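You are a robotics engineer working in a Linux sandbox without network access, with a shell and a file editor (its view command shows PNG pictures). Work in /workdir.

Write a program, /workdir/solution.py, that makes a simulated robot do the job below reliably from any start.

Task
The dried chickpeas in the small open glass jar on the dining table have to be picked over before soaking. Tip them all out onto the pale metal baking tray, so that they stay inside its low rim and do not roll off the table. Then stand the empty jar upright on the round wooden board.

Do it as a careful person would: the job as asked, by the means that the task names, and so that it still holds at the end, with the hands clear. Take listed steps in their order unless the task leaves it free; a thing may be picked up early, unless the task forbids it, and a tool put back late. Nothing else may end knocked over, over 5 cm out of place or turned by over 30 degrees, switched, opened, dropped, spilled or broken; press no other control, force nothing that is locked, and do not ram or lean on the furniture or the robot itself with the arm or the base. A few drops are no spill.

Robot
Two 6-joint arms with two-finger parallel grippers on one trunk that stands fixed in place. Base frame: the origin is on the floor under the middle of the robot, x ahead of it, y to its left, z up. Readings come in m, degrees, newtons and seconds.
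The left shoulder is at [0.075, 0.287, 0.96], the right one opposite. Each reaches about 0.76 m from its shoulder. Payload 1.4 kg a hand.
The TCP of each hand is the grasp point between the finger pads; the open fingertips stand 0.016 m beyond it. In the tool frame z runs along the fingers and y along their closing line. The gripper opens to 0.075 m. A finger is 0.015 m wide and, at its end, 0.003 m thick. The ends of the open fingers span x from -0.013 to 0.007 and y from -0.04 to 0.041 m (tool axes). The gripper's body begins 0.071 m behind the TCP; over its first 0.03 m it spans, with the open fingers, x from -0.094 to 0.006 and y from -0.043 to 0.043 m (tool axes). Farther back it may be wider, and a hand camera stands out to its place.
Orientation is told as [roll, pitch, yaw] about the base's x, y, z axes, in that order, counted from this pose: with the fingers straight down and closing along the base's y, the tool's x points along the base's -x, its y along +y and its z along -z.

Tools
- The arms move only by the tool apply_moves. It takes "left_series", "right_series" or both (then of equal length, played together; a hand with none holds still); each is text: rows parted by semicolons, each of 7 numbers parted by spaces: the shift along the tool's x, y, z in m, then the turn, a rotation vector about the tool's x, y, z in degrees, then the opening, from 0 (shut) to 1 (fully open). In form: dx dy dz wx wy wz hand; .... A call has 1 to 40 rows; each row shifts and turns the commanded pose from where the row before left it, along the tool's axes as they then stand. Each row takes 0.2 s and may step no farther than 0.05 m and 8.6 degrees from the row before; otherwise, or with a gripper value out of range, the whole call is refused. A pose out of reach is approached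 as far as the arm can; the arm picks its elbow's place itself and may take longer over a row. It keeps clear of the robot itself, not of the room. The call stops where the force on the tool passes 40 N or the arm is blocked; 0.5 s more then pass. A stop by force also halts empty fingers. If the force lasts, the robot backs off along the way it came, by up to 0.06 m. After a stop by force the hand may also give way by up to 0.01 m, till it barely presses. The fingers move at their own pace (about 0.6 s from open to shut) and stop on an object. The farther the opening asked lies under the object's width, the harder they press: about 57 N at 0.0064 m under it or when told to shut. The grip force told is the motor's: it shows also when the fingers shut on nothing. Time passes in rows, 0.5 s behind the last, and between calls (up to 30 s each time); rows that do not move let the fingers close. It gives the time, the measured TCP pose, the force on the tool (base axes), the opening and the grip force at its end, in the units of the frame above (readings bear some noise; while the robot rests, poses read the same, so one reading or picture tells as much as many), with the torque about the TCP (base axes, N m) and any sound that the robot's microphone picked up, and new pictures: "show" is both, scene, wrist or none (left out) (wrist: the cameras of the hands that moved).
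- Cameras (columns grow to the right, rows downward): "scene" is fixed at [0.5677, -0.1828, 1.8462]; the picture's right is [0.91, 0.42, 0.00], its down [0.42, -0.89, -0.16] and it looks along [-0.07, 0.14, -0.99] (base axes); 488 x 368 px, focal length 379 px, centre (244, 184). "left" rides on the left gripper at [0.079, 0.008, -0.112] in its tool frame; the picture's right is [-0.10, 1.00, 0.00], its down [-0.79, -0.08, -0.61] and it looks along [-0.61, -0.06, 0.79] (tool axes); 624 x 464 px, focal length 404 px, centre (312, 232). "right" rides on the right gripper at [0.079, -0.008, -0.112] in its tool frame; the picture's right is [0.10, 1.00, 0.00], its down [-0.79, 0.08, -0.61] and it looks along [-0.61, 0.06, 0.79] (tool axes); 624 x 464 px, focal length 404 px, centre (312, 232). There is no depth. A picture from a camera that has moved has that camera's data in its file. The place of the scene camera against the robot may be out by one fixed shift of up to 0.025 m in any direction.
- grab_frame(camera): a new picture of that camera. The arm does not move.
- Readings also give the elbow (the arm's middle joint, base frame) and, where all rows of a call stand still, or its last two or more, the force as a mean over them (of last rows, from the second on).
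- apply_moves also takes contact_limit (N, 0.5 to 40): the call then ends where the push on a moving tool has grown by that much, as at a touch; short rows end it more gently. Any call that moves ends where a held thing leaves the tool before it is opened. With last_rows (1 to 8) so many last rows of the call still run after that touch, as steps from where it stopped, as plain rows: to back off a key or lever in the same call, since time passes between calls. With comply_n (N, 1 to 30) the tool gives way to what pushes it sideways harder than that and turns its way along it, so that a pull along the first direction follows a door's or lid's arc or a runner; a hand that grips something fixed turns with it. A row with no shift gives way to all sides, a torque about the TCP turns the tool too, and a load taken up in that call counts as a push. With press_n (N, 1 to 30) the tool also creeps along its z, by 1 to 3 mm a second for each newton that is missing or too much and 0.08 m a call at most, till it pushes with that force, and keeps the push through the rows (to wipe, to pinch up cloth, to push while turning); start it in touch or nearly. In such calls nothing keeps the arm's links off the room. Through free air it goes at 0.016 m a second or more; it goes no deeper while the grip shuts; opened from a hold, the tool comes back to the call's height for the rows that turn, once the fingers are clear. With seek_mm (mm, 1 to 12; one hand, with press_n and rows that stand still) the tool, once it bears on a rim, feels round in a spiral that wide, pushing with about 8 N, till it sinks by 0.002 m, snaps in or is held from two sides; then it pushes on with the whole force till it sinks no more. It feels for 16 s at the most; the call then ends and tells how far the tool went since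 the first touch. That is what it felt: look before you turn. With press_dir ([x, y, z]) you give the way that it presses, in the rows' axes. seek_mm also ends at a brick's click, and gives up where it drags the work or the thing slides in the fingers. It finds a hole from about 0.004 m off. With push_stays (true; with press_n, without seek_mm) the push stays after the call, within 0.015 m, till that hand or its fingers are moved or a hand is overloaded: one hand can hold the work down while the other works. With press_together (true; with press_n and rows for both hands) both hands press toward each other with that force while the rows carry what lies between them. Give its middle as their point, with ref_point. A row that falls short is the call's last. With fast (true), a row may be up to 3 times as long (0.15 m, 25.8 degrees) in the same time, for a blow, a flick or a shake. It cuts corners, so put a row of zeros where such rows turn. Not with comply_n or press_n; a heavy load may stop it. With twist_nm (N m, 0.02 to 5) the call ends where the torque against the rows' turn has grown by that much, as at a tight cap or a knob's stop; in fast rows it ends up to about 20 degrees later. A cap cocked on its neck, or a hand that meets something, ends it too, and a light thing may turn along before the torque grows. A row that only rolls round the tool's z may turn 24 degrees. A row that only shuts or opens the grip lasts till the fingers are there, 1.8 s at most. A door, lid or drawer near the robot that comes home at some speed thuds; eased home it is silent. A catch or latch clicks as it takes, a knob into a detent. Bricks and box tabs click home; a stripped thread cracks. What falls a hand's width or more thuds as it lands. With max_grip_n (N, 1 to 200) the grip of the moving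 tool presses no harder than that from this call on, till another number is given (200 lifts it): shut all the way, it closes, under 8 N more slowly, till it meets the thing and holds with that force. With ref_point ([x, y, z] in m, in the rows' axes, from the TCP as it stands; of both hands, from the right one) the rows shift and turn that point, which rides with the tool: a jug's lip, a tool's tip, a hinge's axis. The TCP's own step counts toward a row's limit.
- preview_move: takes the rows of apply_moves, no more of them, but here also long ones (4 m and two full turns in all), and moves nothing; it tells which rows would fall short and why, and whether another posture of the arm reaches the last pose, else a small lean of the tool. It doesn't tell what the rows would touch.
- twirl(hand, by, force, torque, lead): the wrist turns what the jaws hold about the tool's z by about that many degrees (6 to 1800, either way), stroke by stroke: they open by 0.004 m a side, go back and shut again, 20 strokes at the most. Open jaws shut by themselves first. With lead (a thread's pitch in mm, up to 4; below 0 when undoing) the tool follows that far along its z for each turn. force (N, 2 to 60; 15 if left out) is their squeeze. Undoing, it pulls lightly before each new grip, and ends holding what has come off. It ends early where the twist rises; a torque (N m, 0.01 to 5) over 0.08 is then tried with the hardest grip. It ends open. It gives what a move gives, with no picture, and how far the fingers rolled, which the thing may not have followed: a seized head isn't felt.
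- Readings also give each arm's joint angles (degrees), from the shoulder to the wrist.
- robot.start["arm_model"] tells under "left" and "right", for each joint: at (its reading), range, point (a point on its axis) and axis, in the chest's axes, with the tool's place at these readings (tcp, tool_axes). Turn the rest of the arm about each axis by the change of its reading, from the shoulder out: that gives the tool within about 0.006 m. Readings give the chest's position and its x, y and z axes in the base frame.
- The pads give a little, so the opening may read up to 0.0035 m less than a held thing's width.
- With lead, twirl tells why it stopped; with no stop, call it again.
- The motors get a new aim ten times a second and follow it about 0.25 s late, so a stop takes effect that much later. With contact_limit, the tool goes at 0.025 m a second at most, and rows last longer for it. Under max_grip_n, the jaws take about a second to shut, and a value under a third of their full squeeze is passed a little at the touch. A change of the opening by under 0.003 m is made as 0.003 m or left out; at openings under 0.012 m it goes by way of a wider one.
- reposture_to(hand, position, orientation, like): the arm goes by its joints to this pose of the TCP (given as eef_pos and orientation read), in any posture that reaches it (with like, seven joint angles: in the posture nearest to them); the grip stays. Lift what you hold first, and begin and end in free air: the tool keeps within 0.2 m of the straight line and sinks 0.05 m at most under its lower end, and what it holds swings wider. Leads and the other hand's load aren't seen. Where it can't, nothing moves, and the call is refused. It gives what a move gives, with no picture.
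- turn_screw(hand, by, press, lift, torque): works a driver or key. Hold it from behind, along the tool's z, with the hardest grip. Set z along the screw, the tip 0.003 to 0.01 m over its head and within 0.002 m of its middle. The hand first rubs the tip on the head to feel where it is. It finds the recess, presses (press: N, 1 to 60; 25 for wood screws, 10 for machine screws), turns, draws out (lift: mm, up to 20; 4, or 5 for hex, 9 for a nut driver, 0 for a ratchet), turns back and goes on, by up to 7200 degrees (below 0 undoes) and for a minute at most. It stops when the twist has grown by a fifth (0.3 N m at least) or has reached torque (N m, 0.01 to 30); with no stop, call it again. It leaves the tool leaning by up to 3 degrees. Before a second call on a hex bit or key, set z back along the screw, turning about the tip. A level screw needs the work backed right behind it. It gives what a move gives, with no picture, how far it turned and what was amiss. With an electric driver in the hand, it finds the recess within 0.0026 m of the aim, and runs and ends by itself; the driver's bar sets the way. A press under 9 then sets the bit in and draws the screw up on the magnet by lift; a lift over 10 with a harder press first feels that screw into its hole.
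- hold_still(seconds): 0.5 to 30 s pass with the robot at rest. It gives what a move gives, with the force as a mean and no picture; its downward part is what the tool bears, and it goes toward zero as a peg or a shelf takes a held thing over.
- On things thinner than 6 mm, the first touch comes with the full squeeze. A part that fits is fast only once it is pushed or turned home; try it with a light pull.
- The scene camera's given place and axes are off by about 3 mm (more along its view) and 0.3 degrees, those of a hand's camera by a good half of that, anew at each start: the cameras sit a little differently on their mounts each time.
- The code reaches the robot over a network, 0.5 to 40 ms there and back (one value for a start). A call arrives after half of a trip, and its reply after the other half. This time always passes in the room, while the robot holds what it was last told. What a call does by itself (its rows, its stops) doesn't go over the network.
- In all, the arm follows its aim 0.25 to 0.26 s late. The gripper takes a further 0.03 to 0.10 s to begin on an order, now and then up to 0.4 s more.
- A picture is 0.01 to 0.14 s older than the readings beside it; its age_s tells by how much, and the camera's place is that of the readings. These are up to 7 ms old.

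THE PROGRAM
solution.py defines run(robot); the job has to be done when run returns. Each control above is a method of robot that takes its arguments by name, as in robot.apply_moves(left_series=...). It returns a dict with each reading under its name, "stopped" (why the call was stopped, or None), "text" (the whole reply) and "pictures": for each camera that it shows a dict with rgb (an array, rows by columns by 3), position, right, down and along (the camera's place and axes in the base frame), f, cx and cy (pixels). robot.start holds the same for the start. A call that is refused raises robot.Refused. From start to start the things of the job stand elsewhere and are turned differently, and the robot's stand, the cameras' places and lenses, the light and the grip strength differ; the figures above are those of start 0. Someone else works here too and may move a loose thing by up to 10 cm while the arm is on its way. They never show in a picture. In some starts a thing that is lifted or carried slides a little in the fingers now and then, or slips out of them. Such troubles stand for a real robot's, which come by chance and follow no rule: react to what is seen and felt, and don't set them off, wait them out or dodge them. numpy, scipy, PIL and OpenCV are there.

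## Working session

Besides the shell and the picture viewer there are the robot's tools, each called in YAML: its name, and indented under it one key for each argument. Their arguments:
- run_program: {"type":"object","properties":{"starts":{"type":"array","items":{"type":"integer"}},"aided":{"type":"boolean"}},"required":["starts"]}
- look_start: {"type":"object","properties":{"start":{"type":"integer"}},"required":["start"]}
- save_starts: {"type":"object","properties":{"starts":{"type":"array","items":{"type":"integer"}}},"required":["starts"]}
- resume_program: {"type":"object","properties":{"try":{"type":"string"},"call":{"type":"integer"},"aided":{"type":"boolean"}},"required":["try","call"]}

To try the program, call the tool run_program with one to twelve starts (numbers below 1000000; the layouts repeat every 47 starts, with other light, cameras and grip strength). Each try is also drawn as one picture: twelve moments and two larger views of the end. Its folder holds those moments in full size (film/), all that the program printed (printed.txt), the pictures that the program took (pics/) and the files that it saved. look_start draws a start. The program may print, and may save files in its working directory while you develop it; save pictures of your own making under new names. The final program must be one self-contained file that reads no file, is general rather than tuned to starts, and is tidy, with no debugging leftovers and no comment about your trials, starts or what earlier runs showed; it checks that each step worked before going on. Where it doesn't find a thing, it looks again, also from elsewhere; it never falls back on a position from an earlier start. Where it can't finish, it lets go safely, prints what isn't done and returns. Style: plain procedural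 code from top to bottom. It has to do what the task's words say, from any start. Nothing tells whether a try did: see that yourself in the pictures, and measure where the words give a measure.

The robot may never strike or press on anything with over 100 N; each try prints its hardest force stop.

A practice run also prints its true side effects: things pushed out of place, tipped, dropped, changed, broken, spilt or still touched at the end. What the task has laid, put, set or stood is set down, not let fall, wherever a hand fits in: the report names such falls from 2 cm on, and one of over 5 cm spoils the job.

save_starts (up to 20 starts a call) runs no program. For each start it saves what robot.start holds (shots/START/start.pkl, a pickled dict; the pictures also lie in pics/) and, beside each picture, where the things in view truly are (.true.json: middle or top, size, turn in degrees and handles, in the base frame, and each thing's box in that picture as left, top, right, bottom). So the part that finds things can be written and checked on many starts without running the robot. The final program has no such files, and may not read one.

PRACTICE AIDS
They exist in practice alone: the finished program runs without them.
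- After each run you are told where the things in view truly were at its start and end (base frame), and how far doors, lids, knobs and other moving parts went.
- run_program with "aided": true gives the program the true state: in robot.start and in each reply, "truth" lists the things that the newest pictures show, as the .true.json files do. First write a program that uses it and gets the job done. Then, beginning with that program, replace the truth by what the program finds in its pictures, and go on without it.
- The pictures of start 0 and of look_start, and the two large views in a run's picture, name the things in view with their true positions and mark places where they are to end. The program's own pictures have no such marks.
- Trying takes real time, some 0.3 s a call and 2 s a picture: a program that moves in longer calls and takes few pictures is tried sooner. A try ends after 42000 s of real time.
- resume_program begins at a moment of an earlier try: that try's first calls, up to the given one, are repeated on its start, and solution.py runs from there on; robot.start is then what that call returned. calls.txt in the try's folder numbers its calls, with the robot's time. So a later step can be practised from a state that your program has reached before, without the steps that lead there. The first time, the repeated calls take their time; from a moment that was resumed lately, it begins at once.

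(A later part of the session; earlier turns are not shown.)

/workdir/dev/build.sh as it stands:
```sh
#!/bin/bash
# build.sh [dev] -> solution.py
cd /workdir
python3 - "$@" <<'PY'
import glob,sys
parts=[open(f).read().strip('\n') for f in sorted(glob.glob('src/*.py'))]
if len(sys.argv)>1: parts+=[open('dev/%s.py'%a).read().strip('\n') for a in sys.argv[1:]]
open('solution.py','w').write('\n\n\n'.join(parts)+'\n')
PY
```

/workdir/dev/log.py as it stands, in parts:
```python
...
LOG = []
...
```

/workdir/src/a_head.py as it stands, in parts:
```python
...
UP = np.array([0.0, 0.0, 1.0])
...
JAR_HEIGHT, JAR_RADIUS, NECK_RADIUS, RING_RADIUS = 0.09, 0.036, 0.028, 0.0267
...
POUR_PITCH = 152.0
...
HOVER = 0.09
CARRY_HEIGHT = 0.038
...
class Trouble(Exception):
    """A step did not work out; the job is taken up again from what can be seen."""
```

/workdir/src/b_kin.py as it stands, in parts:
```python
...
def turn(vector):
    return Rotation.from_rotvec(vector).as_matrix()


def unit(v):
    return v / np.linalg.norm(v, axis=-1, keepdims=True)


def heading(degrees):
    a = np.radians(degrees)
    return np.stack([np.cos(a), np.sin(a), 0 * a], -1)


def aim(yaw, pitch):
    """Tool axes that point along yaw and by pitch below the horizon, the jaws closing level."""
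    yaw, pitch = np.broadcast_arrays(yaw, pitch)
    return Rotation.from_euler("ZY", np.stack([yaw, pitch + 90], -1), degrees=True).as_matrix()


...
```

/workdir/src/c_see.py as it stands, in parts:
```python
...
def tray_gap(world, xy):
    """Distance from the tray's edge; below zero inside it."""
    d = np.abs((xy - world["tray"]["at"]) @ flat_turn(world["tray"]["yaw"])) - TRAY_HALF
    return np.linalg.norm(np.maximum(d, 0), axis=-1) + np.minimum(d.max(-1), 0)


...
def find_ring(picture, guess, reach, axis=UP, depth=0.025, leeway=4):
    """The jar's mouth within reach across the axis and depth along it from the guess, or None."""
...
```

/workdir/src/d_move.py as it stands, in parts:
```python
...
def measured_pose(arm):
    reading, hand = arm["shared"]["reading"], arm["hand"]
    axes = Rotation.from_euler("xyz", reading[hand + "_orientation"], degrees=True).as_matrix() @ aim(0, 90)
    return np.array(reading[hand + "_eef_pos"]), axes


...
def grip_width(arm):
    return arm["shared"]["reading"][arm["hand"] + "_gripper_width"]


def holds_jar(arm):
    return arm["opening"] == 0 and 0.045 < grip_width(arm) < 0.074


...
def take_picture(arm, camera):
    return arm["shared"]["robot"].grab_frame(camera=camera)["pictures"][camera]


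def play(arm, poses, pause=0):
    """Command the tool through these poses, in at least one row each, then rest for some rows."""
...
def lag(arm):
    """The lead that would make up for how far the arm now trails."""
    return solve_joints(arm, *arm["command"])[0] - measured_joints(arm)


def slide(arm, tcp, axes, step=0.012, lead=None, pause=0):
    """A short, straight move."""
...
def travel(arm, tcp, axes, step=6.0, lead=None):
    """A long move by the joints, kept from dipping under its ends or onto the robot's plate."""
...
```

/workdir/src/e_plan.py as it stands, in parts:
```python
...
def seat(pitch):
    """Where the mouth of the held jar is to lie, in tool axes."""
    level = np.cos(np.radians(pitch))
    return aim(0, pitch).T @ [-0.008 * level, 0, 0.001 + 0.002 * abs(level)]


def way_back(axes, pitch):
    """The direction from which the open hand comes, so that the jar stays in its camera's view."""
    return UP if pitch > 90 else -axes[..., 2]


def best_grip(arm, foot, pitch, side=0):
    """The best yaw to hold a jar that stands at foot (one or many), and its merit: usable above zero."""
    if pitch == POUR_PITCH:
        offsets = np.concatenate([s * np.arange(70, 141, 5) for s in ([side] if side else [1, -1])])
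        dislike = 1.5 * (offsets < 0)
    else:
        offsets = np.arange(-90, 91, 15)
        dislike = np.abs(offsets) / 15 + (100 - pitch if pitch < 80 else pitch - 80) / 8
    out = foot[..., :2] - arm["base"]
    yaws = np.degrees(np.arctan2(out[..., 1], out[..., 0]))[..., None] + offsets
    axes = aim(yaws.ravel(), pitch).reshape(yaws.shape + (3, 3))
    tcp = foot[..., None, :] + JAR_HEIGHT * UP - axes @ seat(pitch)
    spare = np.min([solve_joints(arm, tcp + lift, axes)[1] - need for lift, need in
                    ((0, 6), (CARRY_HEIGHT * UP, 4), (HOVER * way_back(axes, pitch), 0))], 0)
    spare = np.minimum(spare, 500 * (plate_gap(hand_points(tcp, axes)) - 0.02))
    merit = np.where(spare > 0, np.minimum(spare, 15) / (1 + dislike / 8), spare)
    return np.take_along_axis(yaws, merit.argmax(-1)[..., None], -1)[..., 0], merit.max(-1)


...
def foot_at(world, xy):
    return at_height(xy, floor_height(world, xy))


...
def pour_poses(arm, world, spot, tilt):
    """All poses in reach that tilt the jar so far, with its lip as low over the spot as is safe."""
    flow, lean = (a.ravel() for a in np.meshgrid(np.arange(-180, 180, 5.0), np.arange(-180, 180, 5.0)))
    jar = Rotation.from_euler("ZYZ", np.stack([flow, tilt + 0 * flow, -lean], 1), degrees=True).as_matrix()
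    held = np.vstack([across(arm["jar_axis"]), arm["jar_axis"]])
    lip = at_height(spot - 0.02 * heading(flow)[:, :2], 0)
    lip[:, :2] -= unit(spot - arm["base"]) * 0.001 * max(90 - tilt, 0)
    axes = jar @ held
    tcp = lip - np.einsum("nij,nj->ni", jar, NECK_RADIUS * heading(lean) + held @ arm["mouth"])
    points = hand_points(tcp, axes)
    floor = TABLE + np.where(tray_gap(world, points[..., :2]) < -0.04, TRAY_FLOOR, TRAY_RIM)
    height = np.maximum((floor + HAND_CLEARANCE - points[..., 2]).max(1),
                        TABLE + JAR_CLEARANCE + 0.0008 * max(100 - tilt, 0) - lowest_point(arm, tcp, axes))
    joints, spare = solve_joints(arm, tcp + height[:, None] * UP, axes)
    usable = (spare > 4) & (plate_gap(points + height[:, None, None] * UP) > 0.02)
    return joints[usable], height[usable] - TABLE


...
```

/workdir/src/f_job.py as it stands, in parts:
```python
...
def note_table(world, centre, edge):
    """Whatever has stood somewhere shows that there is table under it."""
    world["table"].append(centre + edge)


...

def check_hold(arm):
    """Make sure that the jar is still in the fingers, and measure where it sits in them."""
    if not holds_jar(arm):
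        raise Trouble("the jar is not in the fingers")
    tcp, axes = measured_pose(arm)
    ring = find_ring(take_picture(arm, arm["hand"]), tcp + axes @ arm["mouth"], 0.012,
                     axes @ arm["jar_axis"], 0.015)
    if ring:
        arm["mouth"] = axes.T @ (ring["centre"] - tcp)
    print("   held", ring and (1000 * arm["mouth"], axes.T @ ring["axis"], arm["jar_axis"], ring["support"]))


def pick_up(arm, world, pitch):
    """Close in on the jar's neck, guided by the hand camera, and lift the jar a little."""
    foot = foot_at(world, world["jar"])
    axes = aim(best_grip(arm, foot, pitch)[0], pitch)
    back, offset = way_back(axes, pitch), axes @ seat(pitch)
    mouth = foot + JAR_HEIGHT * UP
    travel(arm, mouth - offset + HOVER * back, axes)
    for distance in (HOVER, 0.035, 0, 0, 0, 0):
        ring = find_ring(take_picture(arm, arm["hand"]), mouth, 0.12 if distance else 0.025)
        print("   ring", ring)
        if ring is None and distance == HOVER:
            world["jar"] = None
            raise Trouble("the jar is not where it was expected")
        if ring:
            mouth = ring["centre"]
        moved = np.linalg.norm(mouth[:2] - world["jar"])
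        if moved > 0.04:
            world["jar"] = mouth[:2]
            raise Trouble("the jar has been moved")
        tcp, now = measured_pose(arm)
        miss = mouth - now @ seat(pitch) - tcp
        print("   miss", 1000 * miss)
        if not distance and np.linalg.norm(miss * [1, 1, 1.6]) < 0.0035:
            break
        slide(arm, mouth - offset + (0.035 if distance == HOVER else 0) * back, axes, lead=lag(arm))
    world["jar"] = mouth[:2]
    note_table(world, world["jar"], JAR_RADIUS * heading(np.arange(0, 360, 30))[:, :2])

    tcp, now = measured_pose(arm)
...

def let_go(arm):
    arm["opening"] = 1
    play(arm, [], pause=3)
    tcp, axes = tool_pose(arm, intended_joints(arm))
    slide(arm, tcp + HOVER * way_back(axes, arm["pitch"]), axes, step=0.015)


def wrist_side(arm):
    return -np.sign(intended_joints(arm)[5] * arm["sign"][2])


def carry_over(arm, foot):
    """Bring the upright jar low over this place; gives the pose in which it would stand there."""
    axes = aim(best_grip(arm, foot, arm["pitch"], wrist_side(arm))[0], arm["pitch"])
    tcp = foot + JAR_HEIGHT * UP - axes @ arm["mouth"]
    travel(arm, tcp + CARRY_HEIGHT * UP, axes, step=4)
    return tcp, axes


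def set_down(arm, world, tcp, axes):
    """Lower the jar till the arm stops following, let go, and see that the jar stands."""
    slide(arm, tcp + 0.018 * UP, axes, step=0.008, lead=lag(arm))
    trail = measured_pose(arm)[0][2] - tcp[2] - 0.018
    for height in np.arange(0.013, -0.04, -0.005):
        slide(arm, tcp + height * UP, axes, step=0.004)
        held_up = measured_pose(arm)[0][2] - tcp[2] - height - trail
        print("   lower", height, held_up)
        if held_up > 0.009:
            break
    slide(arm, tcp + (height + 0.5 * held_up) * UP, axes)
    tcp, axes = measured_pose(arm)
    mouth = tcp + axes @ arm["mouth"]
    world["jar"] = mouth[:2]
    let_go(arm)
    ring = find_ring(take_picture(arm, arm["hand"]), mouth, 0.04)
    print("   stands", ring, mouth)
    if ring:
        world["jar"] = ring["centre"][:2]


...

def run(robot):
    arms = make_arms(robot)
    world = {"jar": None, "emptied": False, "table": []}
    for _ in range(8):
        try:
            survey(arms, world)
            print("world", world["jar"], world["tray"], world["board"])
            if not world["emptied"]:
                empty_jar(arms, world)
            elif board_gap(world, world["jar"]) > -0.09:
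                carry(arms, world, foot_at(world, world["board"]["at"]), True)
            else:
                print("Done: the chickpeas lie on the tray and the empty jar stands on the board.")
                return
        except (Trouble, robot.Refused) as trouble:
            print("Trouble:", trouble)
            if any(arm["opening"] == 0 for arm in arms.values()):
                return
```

View /tmp/m.png

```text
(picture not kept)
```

```bash
cd /workdir && cut -c1-230 runs/006_start2/printed.txt | sed 's/np.float64//g; s/array//g' | head -85
```

```text
[1]  t 2.8 right x11 at [ 0.2564 -0.3349  1.1109] w 0.0750 gf 0 F [1.3, 1.9, 4.0]
[2]  t 5.5 left x11 at [0.2553 0.3348 1.111 ] w 0.0750 gf 0 F [1.3, -2.1, 2.2]
[3] grab_frame scene TRUE jar [0.372, -0.043, 0.8]
world [ 0.376 -0.046] {'at': ([ 0.635 , -0.1213]), 'yaw': (0.7868622021700358), 'score': np.float32(0.75)} {'at': ([0.4042, 0.221 ]), 'yaw': (0.0), 'score': np.float32(0.99807817)}
[4]  t 9.9 right x18 at [ 0.372  -0.0415  0.9325] w 0.0750 gf 0 F [-6.7, -0.3, -0.6]
[5] grab_frame right TRUE jar [0.372, -0.043, 0.8]
   ring {'centre': ([ 0.3707, -0.0389,  0.8399]), 'axis': ([-0.0006,  0.0091,  1.    ]), 'support': (0.8472222222222222)}
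   miss [ -4.1864   9.043  -95.4608]
[6]  t 12.0 right x6 at [ 0.371  -0.0323  0.8742] w 0.0750 gf 0 F [-6.2, 0.5, 2.9]
[7] grab_frame right TRUE jar [0.372, -0.043, 0.8]
   ring {'centre': ([ 0.3678, -0.0387,  0.8401]), 'axis': ([ 0.0052, -0.0124,  0.9999]), 'support': (0.9583333333333334)}
   miss [ -5.9677   0.0934 -36.8765]
[8]  t 13.6 right x3 at [ 0.363  -0.032   0.8366] w 0.0750 gf 0 F [-2.9, 0.0, 0.4]
[9] grab_frame right TRUE jar [0.372, -0.043, 0.8]
   ring {'centre': ([ 0.3653, -0.0376,  0.8412]), 'axis': ([-0.0508,  0.0199,  0.9985]), 'support': (0.7638888888888888)}
   miss [-0.6248  0.8732  1.902 ]
[10]  t 15.0 right x3 at [ 0.3648 -0.0311  0.8398] w 0.0547 gf 54 F [-2.6, -0.4, 1.4]
[11]  t 16.4 right x4 at [ 0.3607 -0.0314  0.8634] w 0.0547 gf 54 F [3.6, -0.8, -4.4]
[12] grab_frame right TRUE jar [0.368, -0.041, 0.823]
   held (([ 0.4933,  1.021 , -4.9722]), ([ 0.9161, -0.022 , -0.4003]), ([ 0.8846, -0.013 , -0.4662]), (0.75))
[13]  t 17.2 right x1 at [ 0.3612 -0.0316  0.8745] w 0.0547 gf 54 F [0.6, -0.9, -5.0]
[14]  t 20.5 right x11 at [ 0.6103 -0.1503  0.9143] w 0.0546 gf 54 F [-13.7, 1.2, -2.0]
[15] grab_frame scene TRUE jar [0.631, -0.174, 0.883]
[16] grab_frame right TRUE jar [0.631, -0.174, 0.883]
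   held (([-0.442 ,  1.065 , -3.9259]), ([ 0.9181, -0.0336, -0.395 ]), ([ 0.8846, -0.013 , -0.4662]), (0.8472222222222222))
[17]  t 22.2 right x4 at [ 0.6279 -0.1456  0.891 ] w 0.0546 gf 54 F [-15.5, -0.1, -2.3]
[18]  t 23.7 right x4 at [ 0.6382 -0.1375  0.8615] w 0.0546 gf 54 F [2.6, -0.1, 0.6]
[19]  t 25.1 right x4 at [ 0.6461 -0.1267  0.8244] w 0.0546 gf 53 F [-11.9, -2.6, -0.6]
[20]  t 26.4 right x4 at [ 0.6463 -0.1195  0.7929] w 0.0546 gf 54 F [4.4, 1.1, -3.3]
[21] grab_frame right TRUE jar [0.688, -0.13, 0.796]
   held (([-0.6368,  0.3614, -3.3383]), ([ 0.9035, -0.0185, -0.4281]), ([ 0.8846, -0.013 , -0.4662]), (0.8333333333333334))
[22]  t 28.0 right x5 at [ 0.6468 -0.1163  0.7908] w 0.0546 gf 54 F [9.0, 2.2, -3.1]
[23]  t 29.5 right x5 at [ 0.6405 -0.1166  0.7901] w 0.0546 gf 53 F [8.9, 3.6, -5.0]
[24]  t 31.1 right x5 at [ 0.6373 -0.1164  0.8053] w 0.0547 gf 54 F [9.0, 3.9, -7.1]
[25]  t 32.6 right x5 at [ 0.6381 -0.1164  0.8292] w 0.0546 gf 54 F [5.8, 2.0, -4.8]
[26]  t 34.1 right x5 at [ 0.6365 -0.1177  0.8459] w 0.0546 gf 54 F [5.4, 3.5, -6.2]
[27]  t 35.6 right x5 at [ 0.6358 -0.118   0.8676] w 0.0546 gf 54 F [2.9, 1.2, -3.6]
[28]  t 37.1 right x5 at [ 0.6343 -0.1191  0.8896] w 0.0546 gf 54 F [-1.4, 0.4, 2.9]
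[29]  t 38.5 right x4 at [ 0.6342 -0.1189  0.8896] w 0.0546 gf 54 F [-0.6, 0.0, 0.7]
[30] grab_frame right TRUE jar [0.652, -0.117, 0.923]
   held (([ 1.1761, -0.1901, -4.3685]), ([ 0.9126, -0.0249, -0.4082]), ([ 0.8846, -0.013 , -0.4662]), (0.9166666666666666))
[31]  t 44.5 right x27 at [ 0.6264 -0.155   0.9242] w 0.0546 gf 54 F [9.9, 0.3, -1.7]
[32]  t 47.0 right x10 at [ 0.3831 -0.0435  0.8748] w 0.0546 gf 53 F [8.0, -1.8, -3.3]
[33] grab_frame right TRUE jar [0.394, -0.054, 0.835]
   held (([ 0.0656,  1.1243, -4.908 ]), ([ 0.91  , -0.0101, -0.4144]), ([ 0.8846, -0.013 , -0.4662]), (0.7083333333333334))
[34]  t 48.4 right x3 at [ 0.3758 -0.0432  0.8664] w 0.0546 gf 53 F [3.9, -1.7, -2.3]
[35]  t 49.3 right x2 at [ 0.376  -0.0432  0.8621] w 0.0546 gf 54 F [-1.5, -0.7, 0.5]
   lower 0.013 0.0007000000000000287
[36]  t 50.2 right x2 at [ 0.3756 -0.0435  0.8574] w 0.0546 gf 54 F [-1.6, -0.4, 0.9]
   lower 0.008 0.0010000000000001015
[37]  t 51.1 right x2 at [ 0.3763 -0.0429  0.8523] w 0.0546 gf 54 F [2.0, -1.0, 0.0]
   lower 0.003000000000000001 0.0008999999999999963
[38]  t 52.1 right x2 at [ 0.375  -0.0432  0.8461] w 0.0546 gf 53 F [1.7, -0.4, -1.6]
   lower -0.0019999999999999983 -0.0002999999999999878
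[39]  t 53.0 right x2 at [ 0.3756 -0.0433  0.8422] w 0.0546 gf 53 F [-3.0, 0.7, 0.3]
   lower -0.0069999999999999975 0.0007999999999999969
[40]  t 53.9 right x2 at [ 0.3753 -0.0436  0.8398] w 0.0546 gf 54 F [-2.1, 1.2, 1.5]
   lower -0.011999999999999995 0.0034000000000000367
[41]  t 54.8 right x2 at [ 0.3758 -0.0424  0.8393] w 0.0546 gf 53 F [-4.3, -1.3, 2.5]
   lower -0.016999999999999994 0.007900000000000091
[42]  t 55.7 right x2 at [ 0.3762 -0.0421  0.8392] w 0.0546 gf 53 F [-6.9, -1.4, 5.6]
   lower -0.022 0.012799999999999995
[43]  t 56.5 right x1 at [ 0.377  -0.0419  0.8399] w 0.0546 gf 53 F [2.6, -1.0, -0.7]
[44]  t 57.8 right x3 at [ 0.3774 -0.0417  0.8388] w 0.0746 gf 0 F [2.3, -0.3, 0.4]
[45]  t 59.5 right x6 at [ 0.3741 -0.0429  0.9204] w 0.0746 gf 0 F [-0.5, -0.9, -4.2]
[46] grab_frame right TRUE jar [0.385, -0.049, 0.8]
   stands {'centre': ([ 0.3833, -0.0455,  0.8416]), 'axis': ([-0.0123, -0.0125,  0.9998]), 'support': (0.8888888888888888)} [ 0.3797 -0.0455  0.8421]
[47]  t 60.6 right x2 at [ 0.3749 -0.043   0.9548] w 0.0746 gf 0 F [-0.1, 0.0, -3.4]
[48]  t 65.7 right x23 at [ 0.2598 -0.3338  1.1109] w 0.0746 gf 0 F [1.6, 2.7, 3.5]
[49] grab_frame scene TRUE jar [0.385, -0.049, 0.8]
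world [ 0.3833 -0.0455] {'at': ([ 0.6351, -0.1213]), 'yaw': (0.7866967866241774), 'score': np.float32(0.75)} {'at': ([0.4043, 0.2209]), 'yaw': (0.0), 'score': np.float32(0.99969995)}
carry left 80.0 [0.4043 0.2209 0.771 ]
[50]  t 70.2 left x19 at [ 0.3729 -0.0336  0.9356] w 0.0750 gf 0 F [-2.2, 3.1, -1.8]
[51] grab_frame left TRUE jar [0.385, -0.049, 0.8]
   ring {'centre': ([ 0.3839, -0.045 ,  0.8442]), 'axis': ([ 0.0492, -0.0448,  0.9978]), 'support': (0.8611111111111112)}
   miss [ 11.9573 -12.4259 -92.7382]
[52]  t 72.1 left x5 at [ 0.3808 -0.0434  0.8802] w 0.0750 gf 0 F [-0.6, -0.7, 2.3]
[53] grab_frame left TRUE jar [0.385, -0.049, 0.8]
   ring {'centre': ([ 0.3856, -0.0471,  0.8432]), 'axis': ([ 0.0299, -0.0183,  0.9994]), 'support': (0.8194444444444444)}
   miss [  5.784   -4.7001 -38.2963]
[54]  t 73.8 left x4 at [ 0.3858 -0.0488  0.8418] w 0.0750 gf 0 F [-3.7, 4.3, 0.2]
[55] grab_frame left TRUE jar [0.385, -0.049, 0.8]
   ring {'centre': ([ 0.3871, -0.0479,  0.8427]), 'axis': ([ 0.025 , -0.0118,  0.9996]), 'support': (0.8055555555555556)}
   miss [ 2.203  -0.1016 -0.4898]
[56]  t 75.2 left x3 at [ 0.3873 -0.0499  0.8475] w 0.0534 gf 53 F [1.2, -2.0, 4.4]
```

```bash
cd /workdir && python3 - <<'EOF'
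p='src/e_plan.py'; s=open(p).read()
s=s.replace("[-0.008 * level, 0, 0.001 + 0.002 * abs(level)]","[-0.004 * level, 0, 0.0075 * abs(level) - 0.002]")
s=s.replace("    if pitch == POUR_PITCH:\n","    if pitch > 120:\n")
s=s.replace("spot - 0.02 * heading(flow)","spot - 0.045 * heading(flow)")
open(p,'w').write(s)
p='src/f_job.py'; s=open(p).read()
a=s.index("def check_hold"); b=s.index("def let_go")
s=s[:a]+'''def check_hold(arm):
    """Make sure that the jar is still in the fingers, and measure how it sits in them."""
    if not holds_jar(arm):
        raise Trouble("the jar is not in the fingers")
    picture = take_picture(arm, arm["hand"])
    tcp, axes = measured_pose(arm)
    ring = find_ring(picture, tcp + axes @ arm["mouth"], 0.012, axes @ arm["jar_axis"], 0.015)
    if ring:
        arm["mouth"] = axes.T @ (ring["centre"] - tcp)
        arm["jar_axis"] = unit(axes.T @ ring["axis"] * [1, 0, 1])
    return picture, ring


def pick_up(arm, world, pitch):
    """Close in on the jar's neck, guided by the hand camera, and lift the jar a little."""
    foot = foot_at(world, world["jar"])
    level = axes = aim(best_grip(arm, foot, pitch)[0], pitch)
    back, mouth, upright = way_back(axes, pitch), foot + JAR_HEIGHT * UP, 0.3 * UP
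    travel(arm, mouth - axes @ seat(pitch) + HOVER * back, axes)
    for distance in (HOVER, 0.035, 0, 0, 0, 0):
        ring = find_ring(take_picture(arm, arm["hand"]), mouth, 0.12 if distance else 0.025, unit(upright))
        if ring is None and distance == HOVER:
            world["jar"] = None
            raise Trouble("the jar is not where it was expected")
        if ring:
            mouth = ring["centre"]
        if np.linalg.norm(mouth[:2] - world["jar"]) > 0.04:
            world["jar"] = mouth[:2]
            raise Trouble("the jar has been moved")
        if ring and distance:
            # The hand leans against its readings; the standing jar shows it by how much.
            upright = upright + ring["axis"]
            axes = turn(np.cross(UP, unit(upright))) @ level
        tcp, now = measured_pose(arm)
        if not distance and np.linalg.norm((mouth - now @ seat(pitch) - tcp) * [1, 1, 1.6]) < 0.004:
            break
        slide(arm, mouth - axes @ seat(pitch) + (0.035 if distance == HOVER else 0) * back, axes,
              lead=lag(arm) if distance else (arm["lead"] + lag(arm)) / 2)
    world["jar"] = mouth[:2]
    note_table(world, world["jar"], JAR_RADIUS * heading(np.arange(0, 360, 30))[:, :2])

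    arm.update(opening=0, pitch=pitch, mouth=seat(pitch), jar_axis=level.T @ UP, skew=level.T @ axes)
    play(arm, [], pause=3)
    if not 0.05 < grip_width(arm) < 0.06:
        let_go(arm)
        raise Trouble("the fingers missed the jar's neck")
    lifted = mouth - axes @ seat(pitch) + CARRY_HEIGHT * UP
    slide(arm, lifted, axes)
    slide(arm, lifted, axes, lead=lag(arm))
    check_hold(arm)


'''+s[b:]
a=s.index("def carry_over"); b=s.index("def set_down")
s=s[:a]+'''def carry_over(arm, foot):
    """Bring the jar, upright and low, over this place; gives the pose in which it would stand there."""
    pitch = np.degrees(np.arctan2(-arm["jar_axis"][2], -arm["jar_axis"][0])) % 360
    pitch = np.clip(pitch, arm["pitch"] - 25, arm["pitch"] + 25)
    pitch = arm["pitch"] + np.sign(pitch - arm["pitch"]) * max(abs(pitch - arm["pitch"]) - 4, 0)
    axes = aim(best_grip(arm, foot, pitch, wrist_side(arm))[0], pitch) @ arm["skew"]
    tcp = foot + JAR_HEIGHT * UP - axes @ arm["mouth"]
    travel(arm, tcp + CARRY_HEIGHT * UP, axes, step=4)
    return tcp, axes


'''+s[b:]
import re
s=re.sub(r'\n *print\("(   lower|   stands|carry|world)".*','',s)
open(p,'w').write(s)
p='dev/log.py'; s=open(p).read()
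s=s.replace('''def run(robot):
    t = time''','''def _wrap(name, after):
    inner = globals()[name]

    def outer(*a, **k):
        r = inner(*a, **k)
        after(r, *a, **k)
        return r
    globals()[name] = outer


def _true_jar():
    t = LOG[-1][2].get("truth")
    t = t.get("things", t) if isinstance(t, dict) else t
    return next((np.array(x["centre"]) for x in t or [] if "jar" in x["name"]), None)


def _held(r, arm):
    tcp, axes = measured_pose(arm)
    c, t = tcp + axes @ (arm["mouth"] - 0.045 * arm["jar_axis"]), _true_jar()
    print("   HELD mouth %s pitch %.0f tilt %.0f true-read %s" % (np.round(1000 * arm["mouth"], 1), np.degrees(np.arctan2(-arm["jar_axis"][2], -arm["jar_axis"][0])) % 360,
          np.degrees(np.arccos((axes @ arm["jar_axis"])[2])), None if t is None else np.round(1000 * (t - c))))


_wrap("find_ring", lambda r, *a, **k: print("   ring", r and "%s axis %s sup %.2f" % (r["centre"], np.round(r["axis"], 2), r["support"])))
_wrap("check_hold", _held)
_wrap("chain_poses", lambda r, arm, world, spot, tilts: print("   spot", spot, "margin %.3f" % -tray_gap(world, spot), tilts[-1], r is not None))
_wrap("find_flat_thing", lambda r, p, kind: print("   ", kind, r and "%s yaw %.0f score %.2f" % (r["at"], np.degrees(r["yaw"]), r["score"])))
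_wrap("jar_guesses", lambda r, *a: print("    guesses", r))
_wrap("best_carry", lambda r, *a: print("    carry", "%.1f" % np.max(r[0]), r[1:]))


def run(robot):
    t = time''')
open(p,'w').write(s)
open('dev/data.py','w').write('''_follow = follow_tilts


def follow_tilts(arm, path, rows):
    for i, joints in enumerate(path):
        _follow(arm, [joints], rows)
        if rows == 5 and 2 <= i < len(path) - 1:
            check_hold(arm)
''')
EOF
dev/build.sh log data
```

```text
(no output)
```

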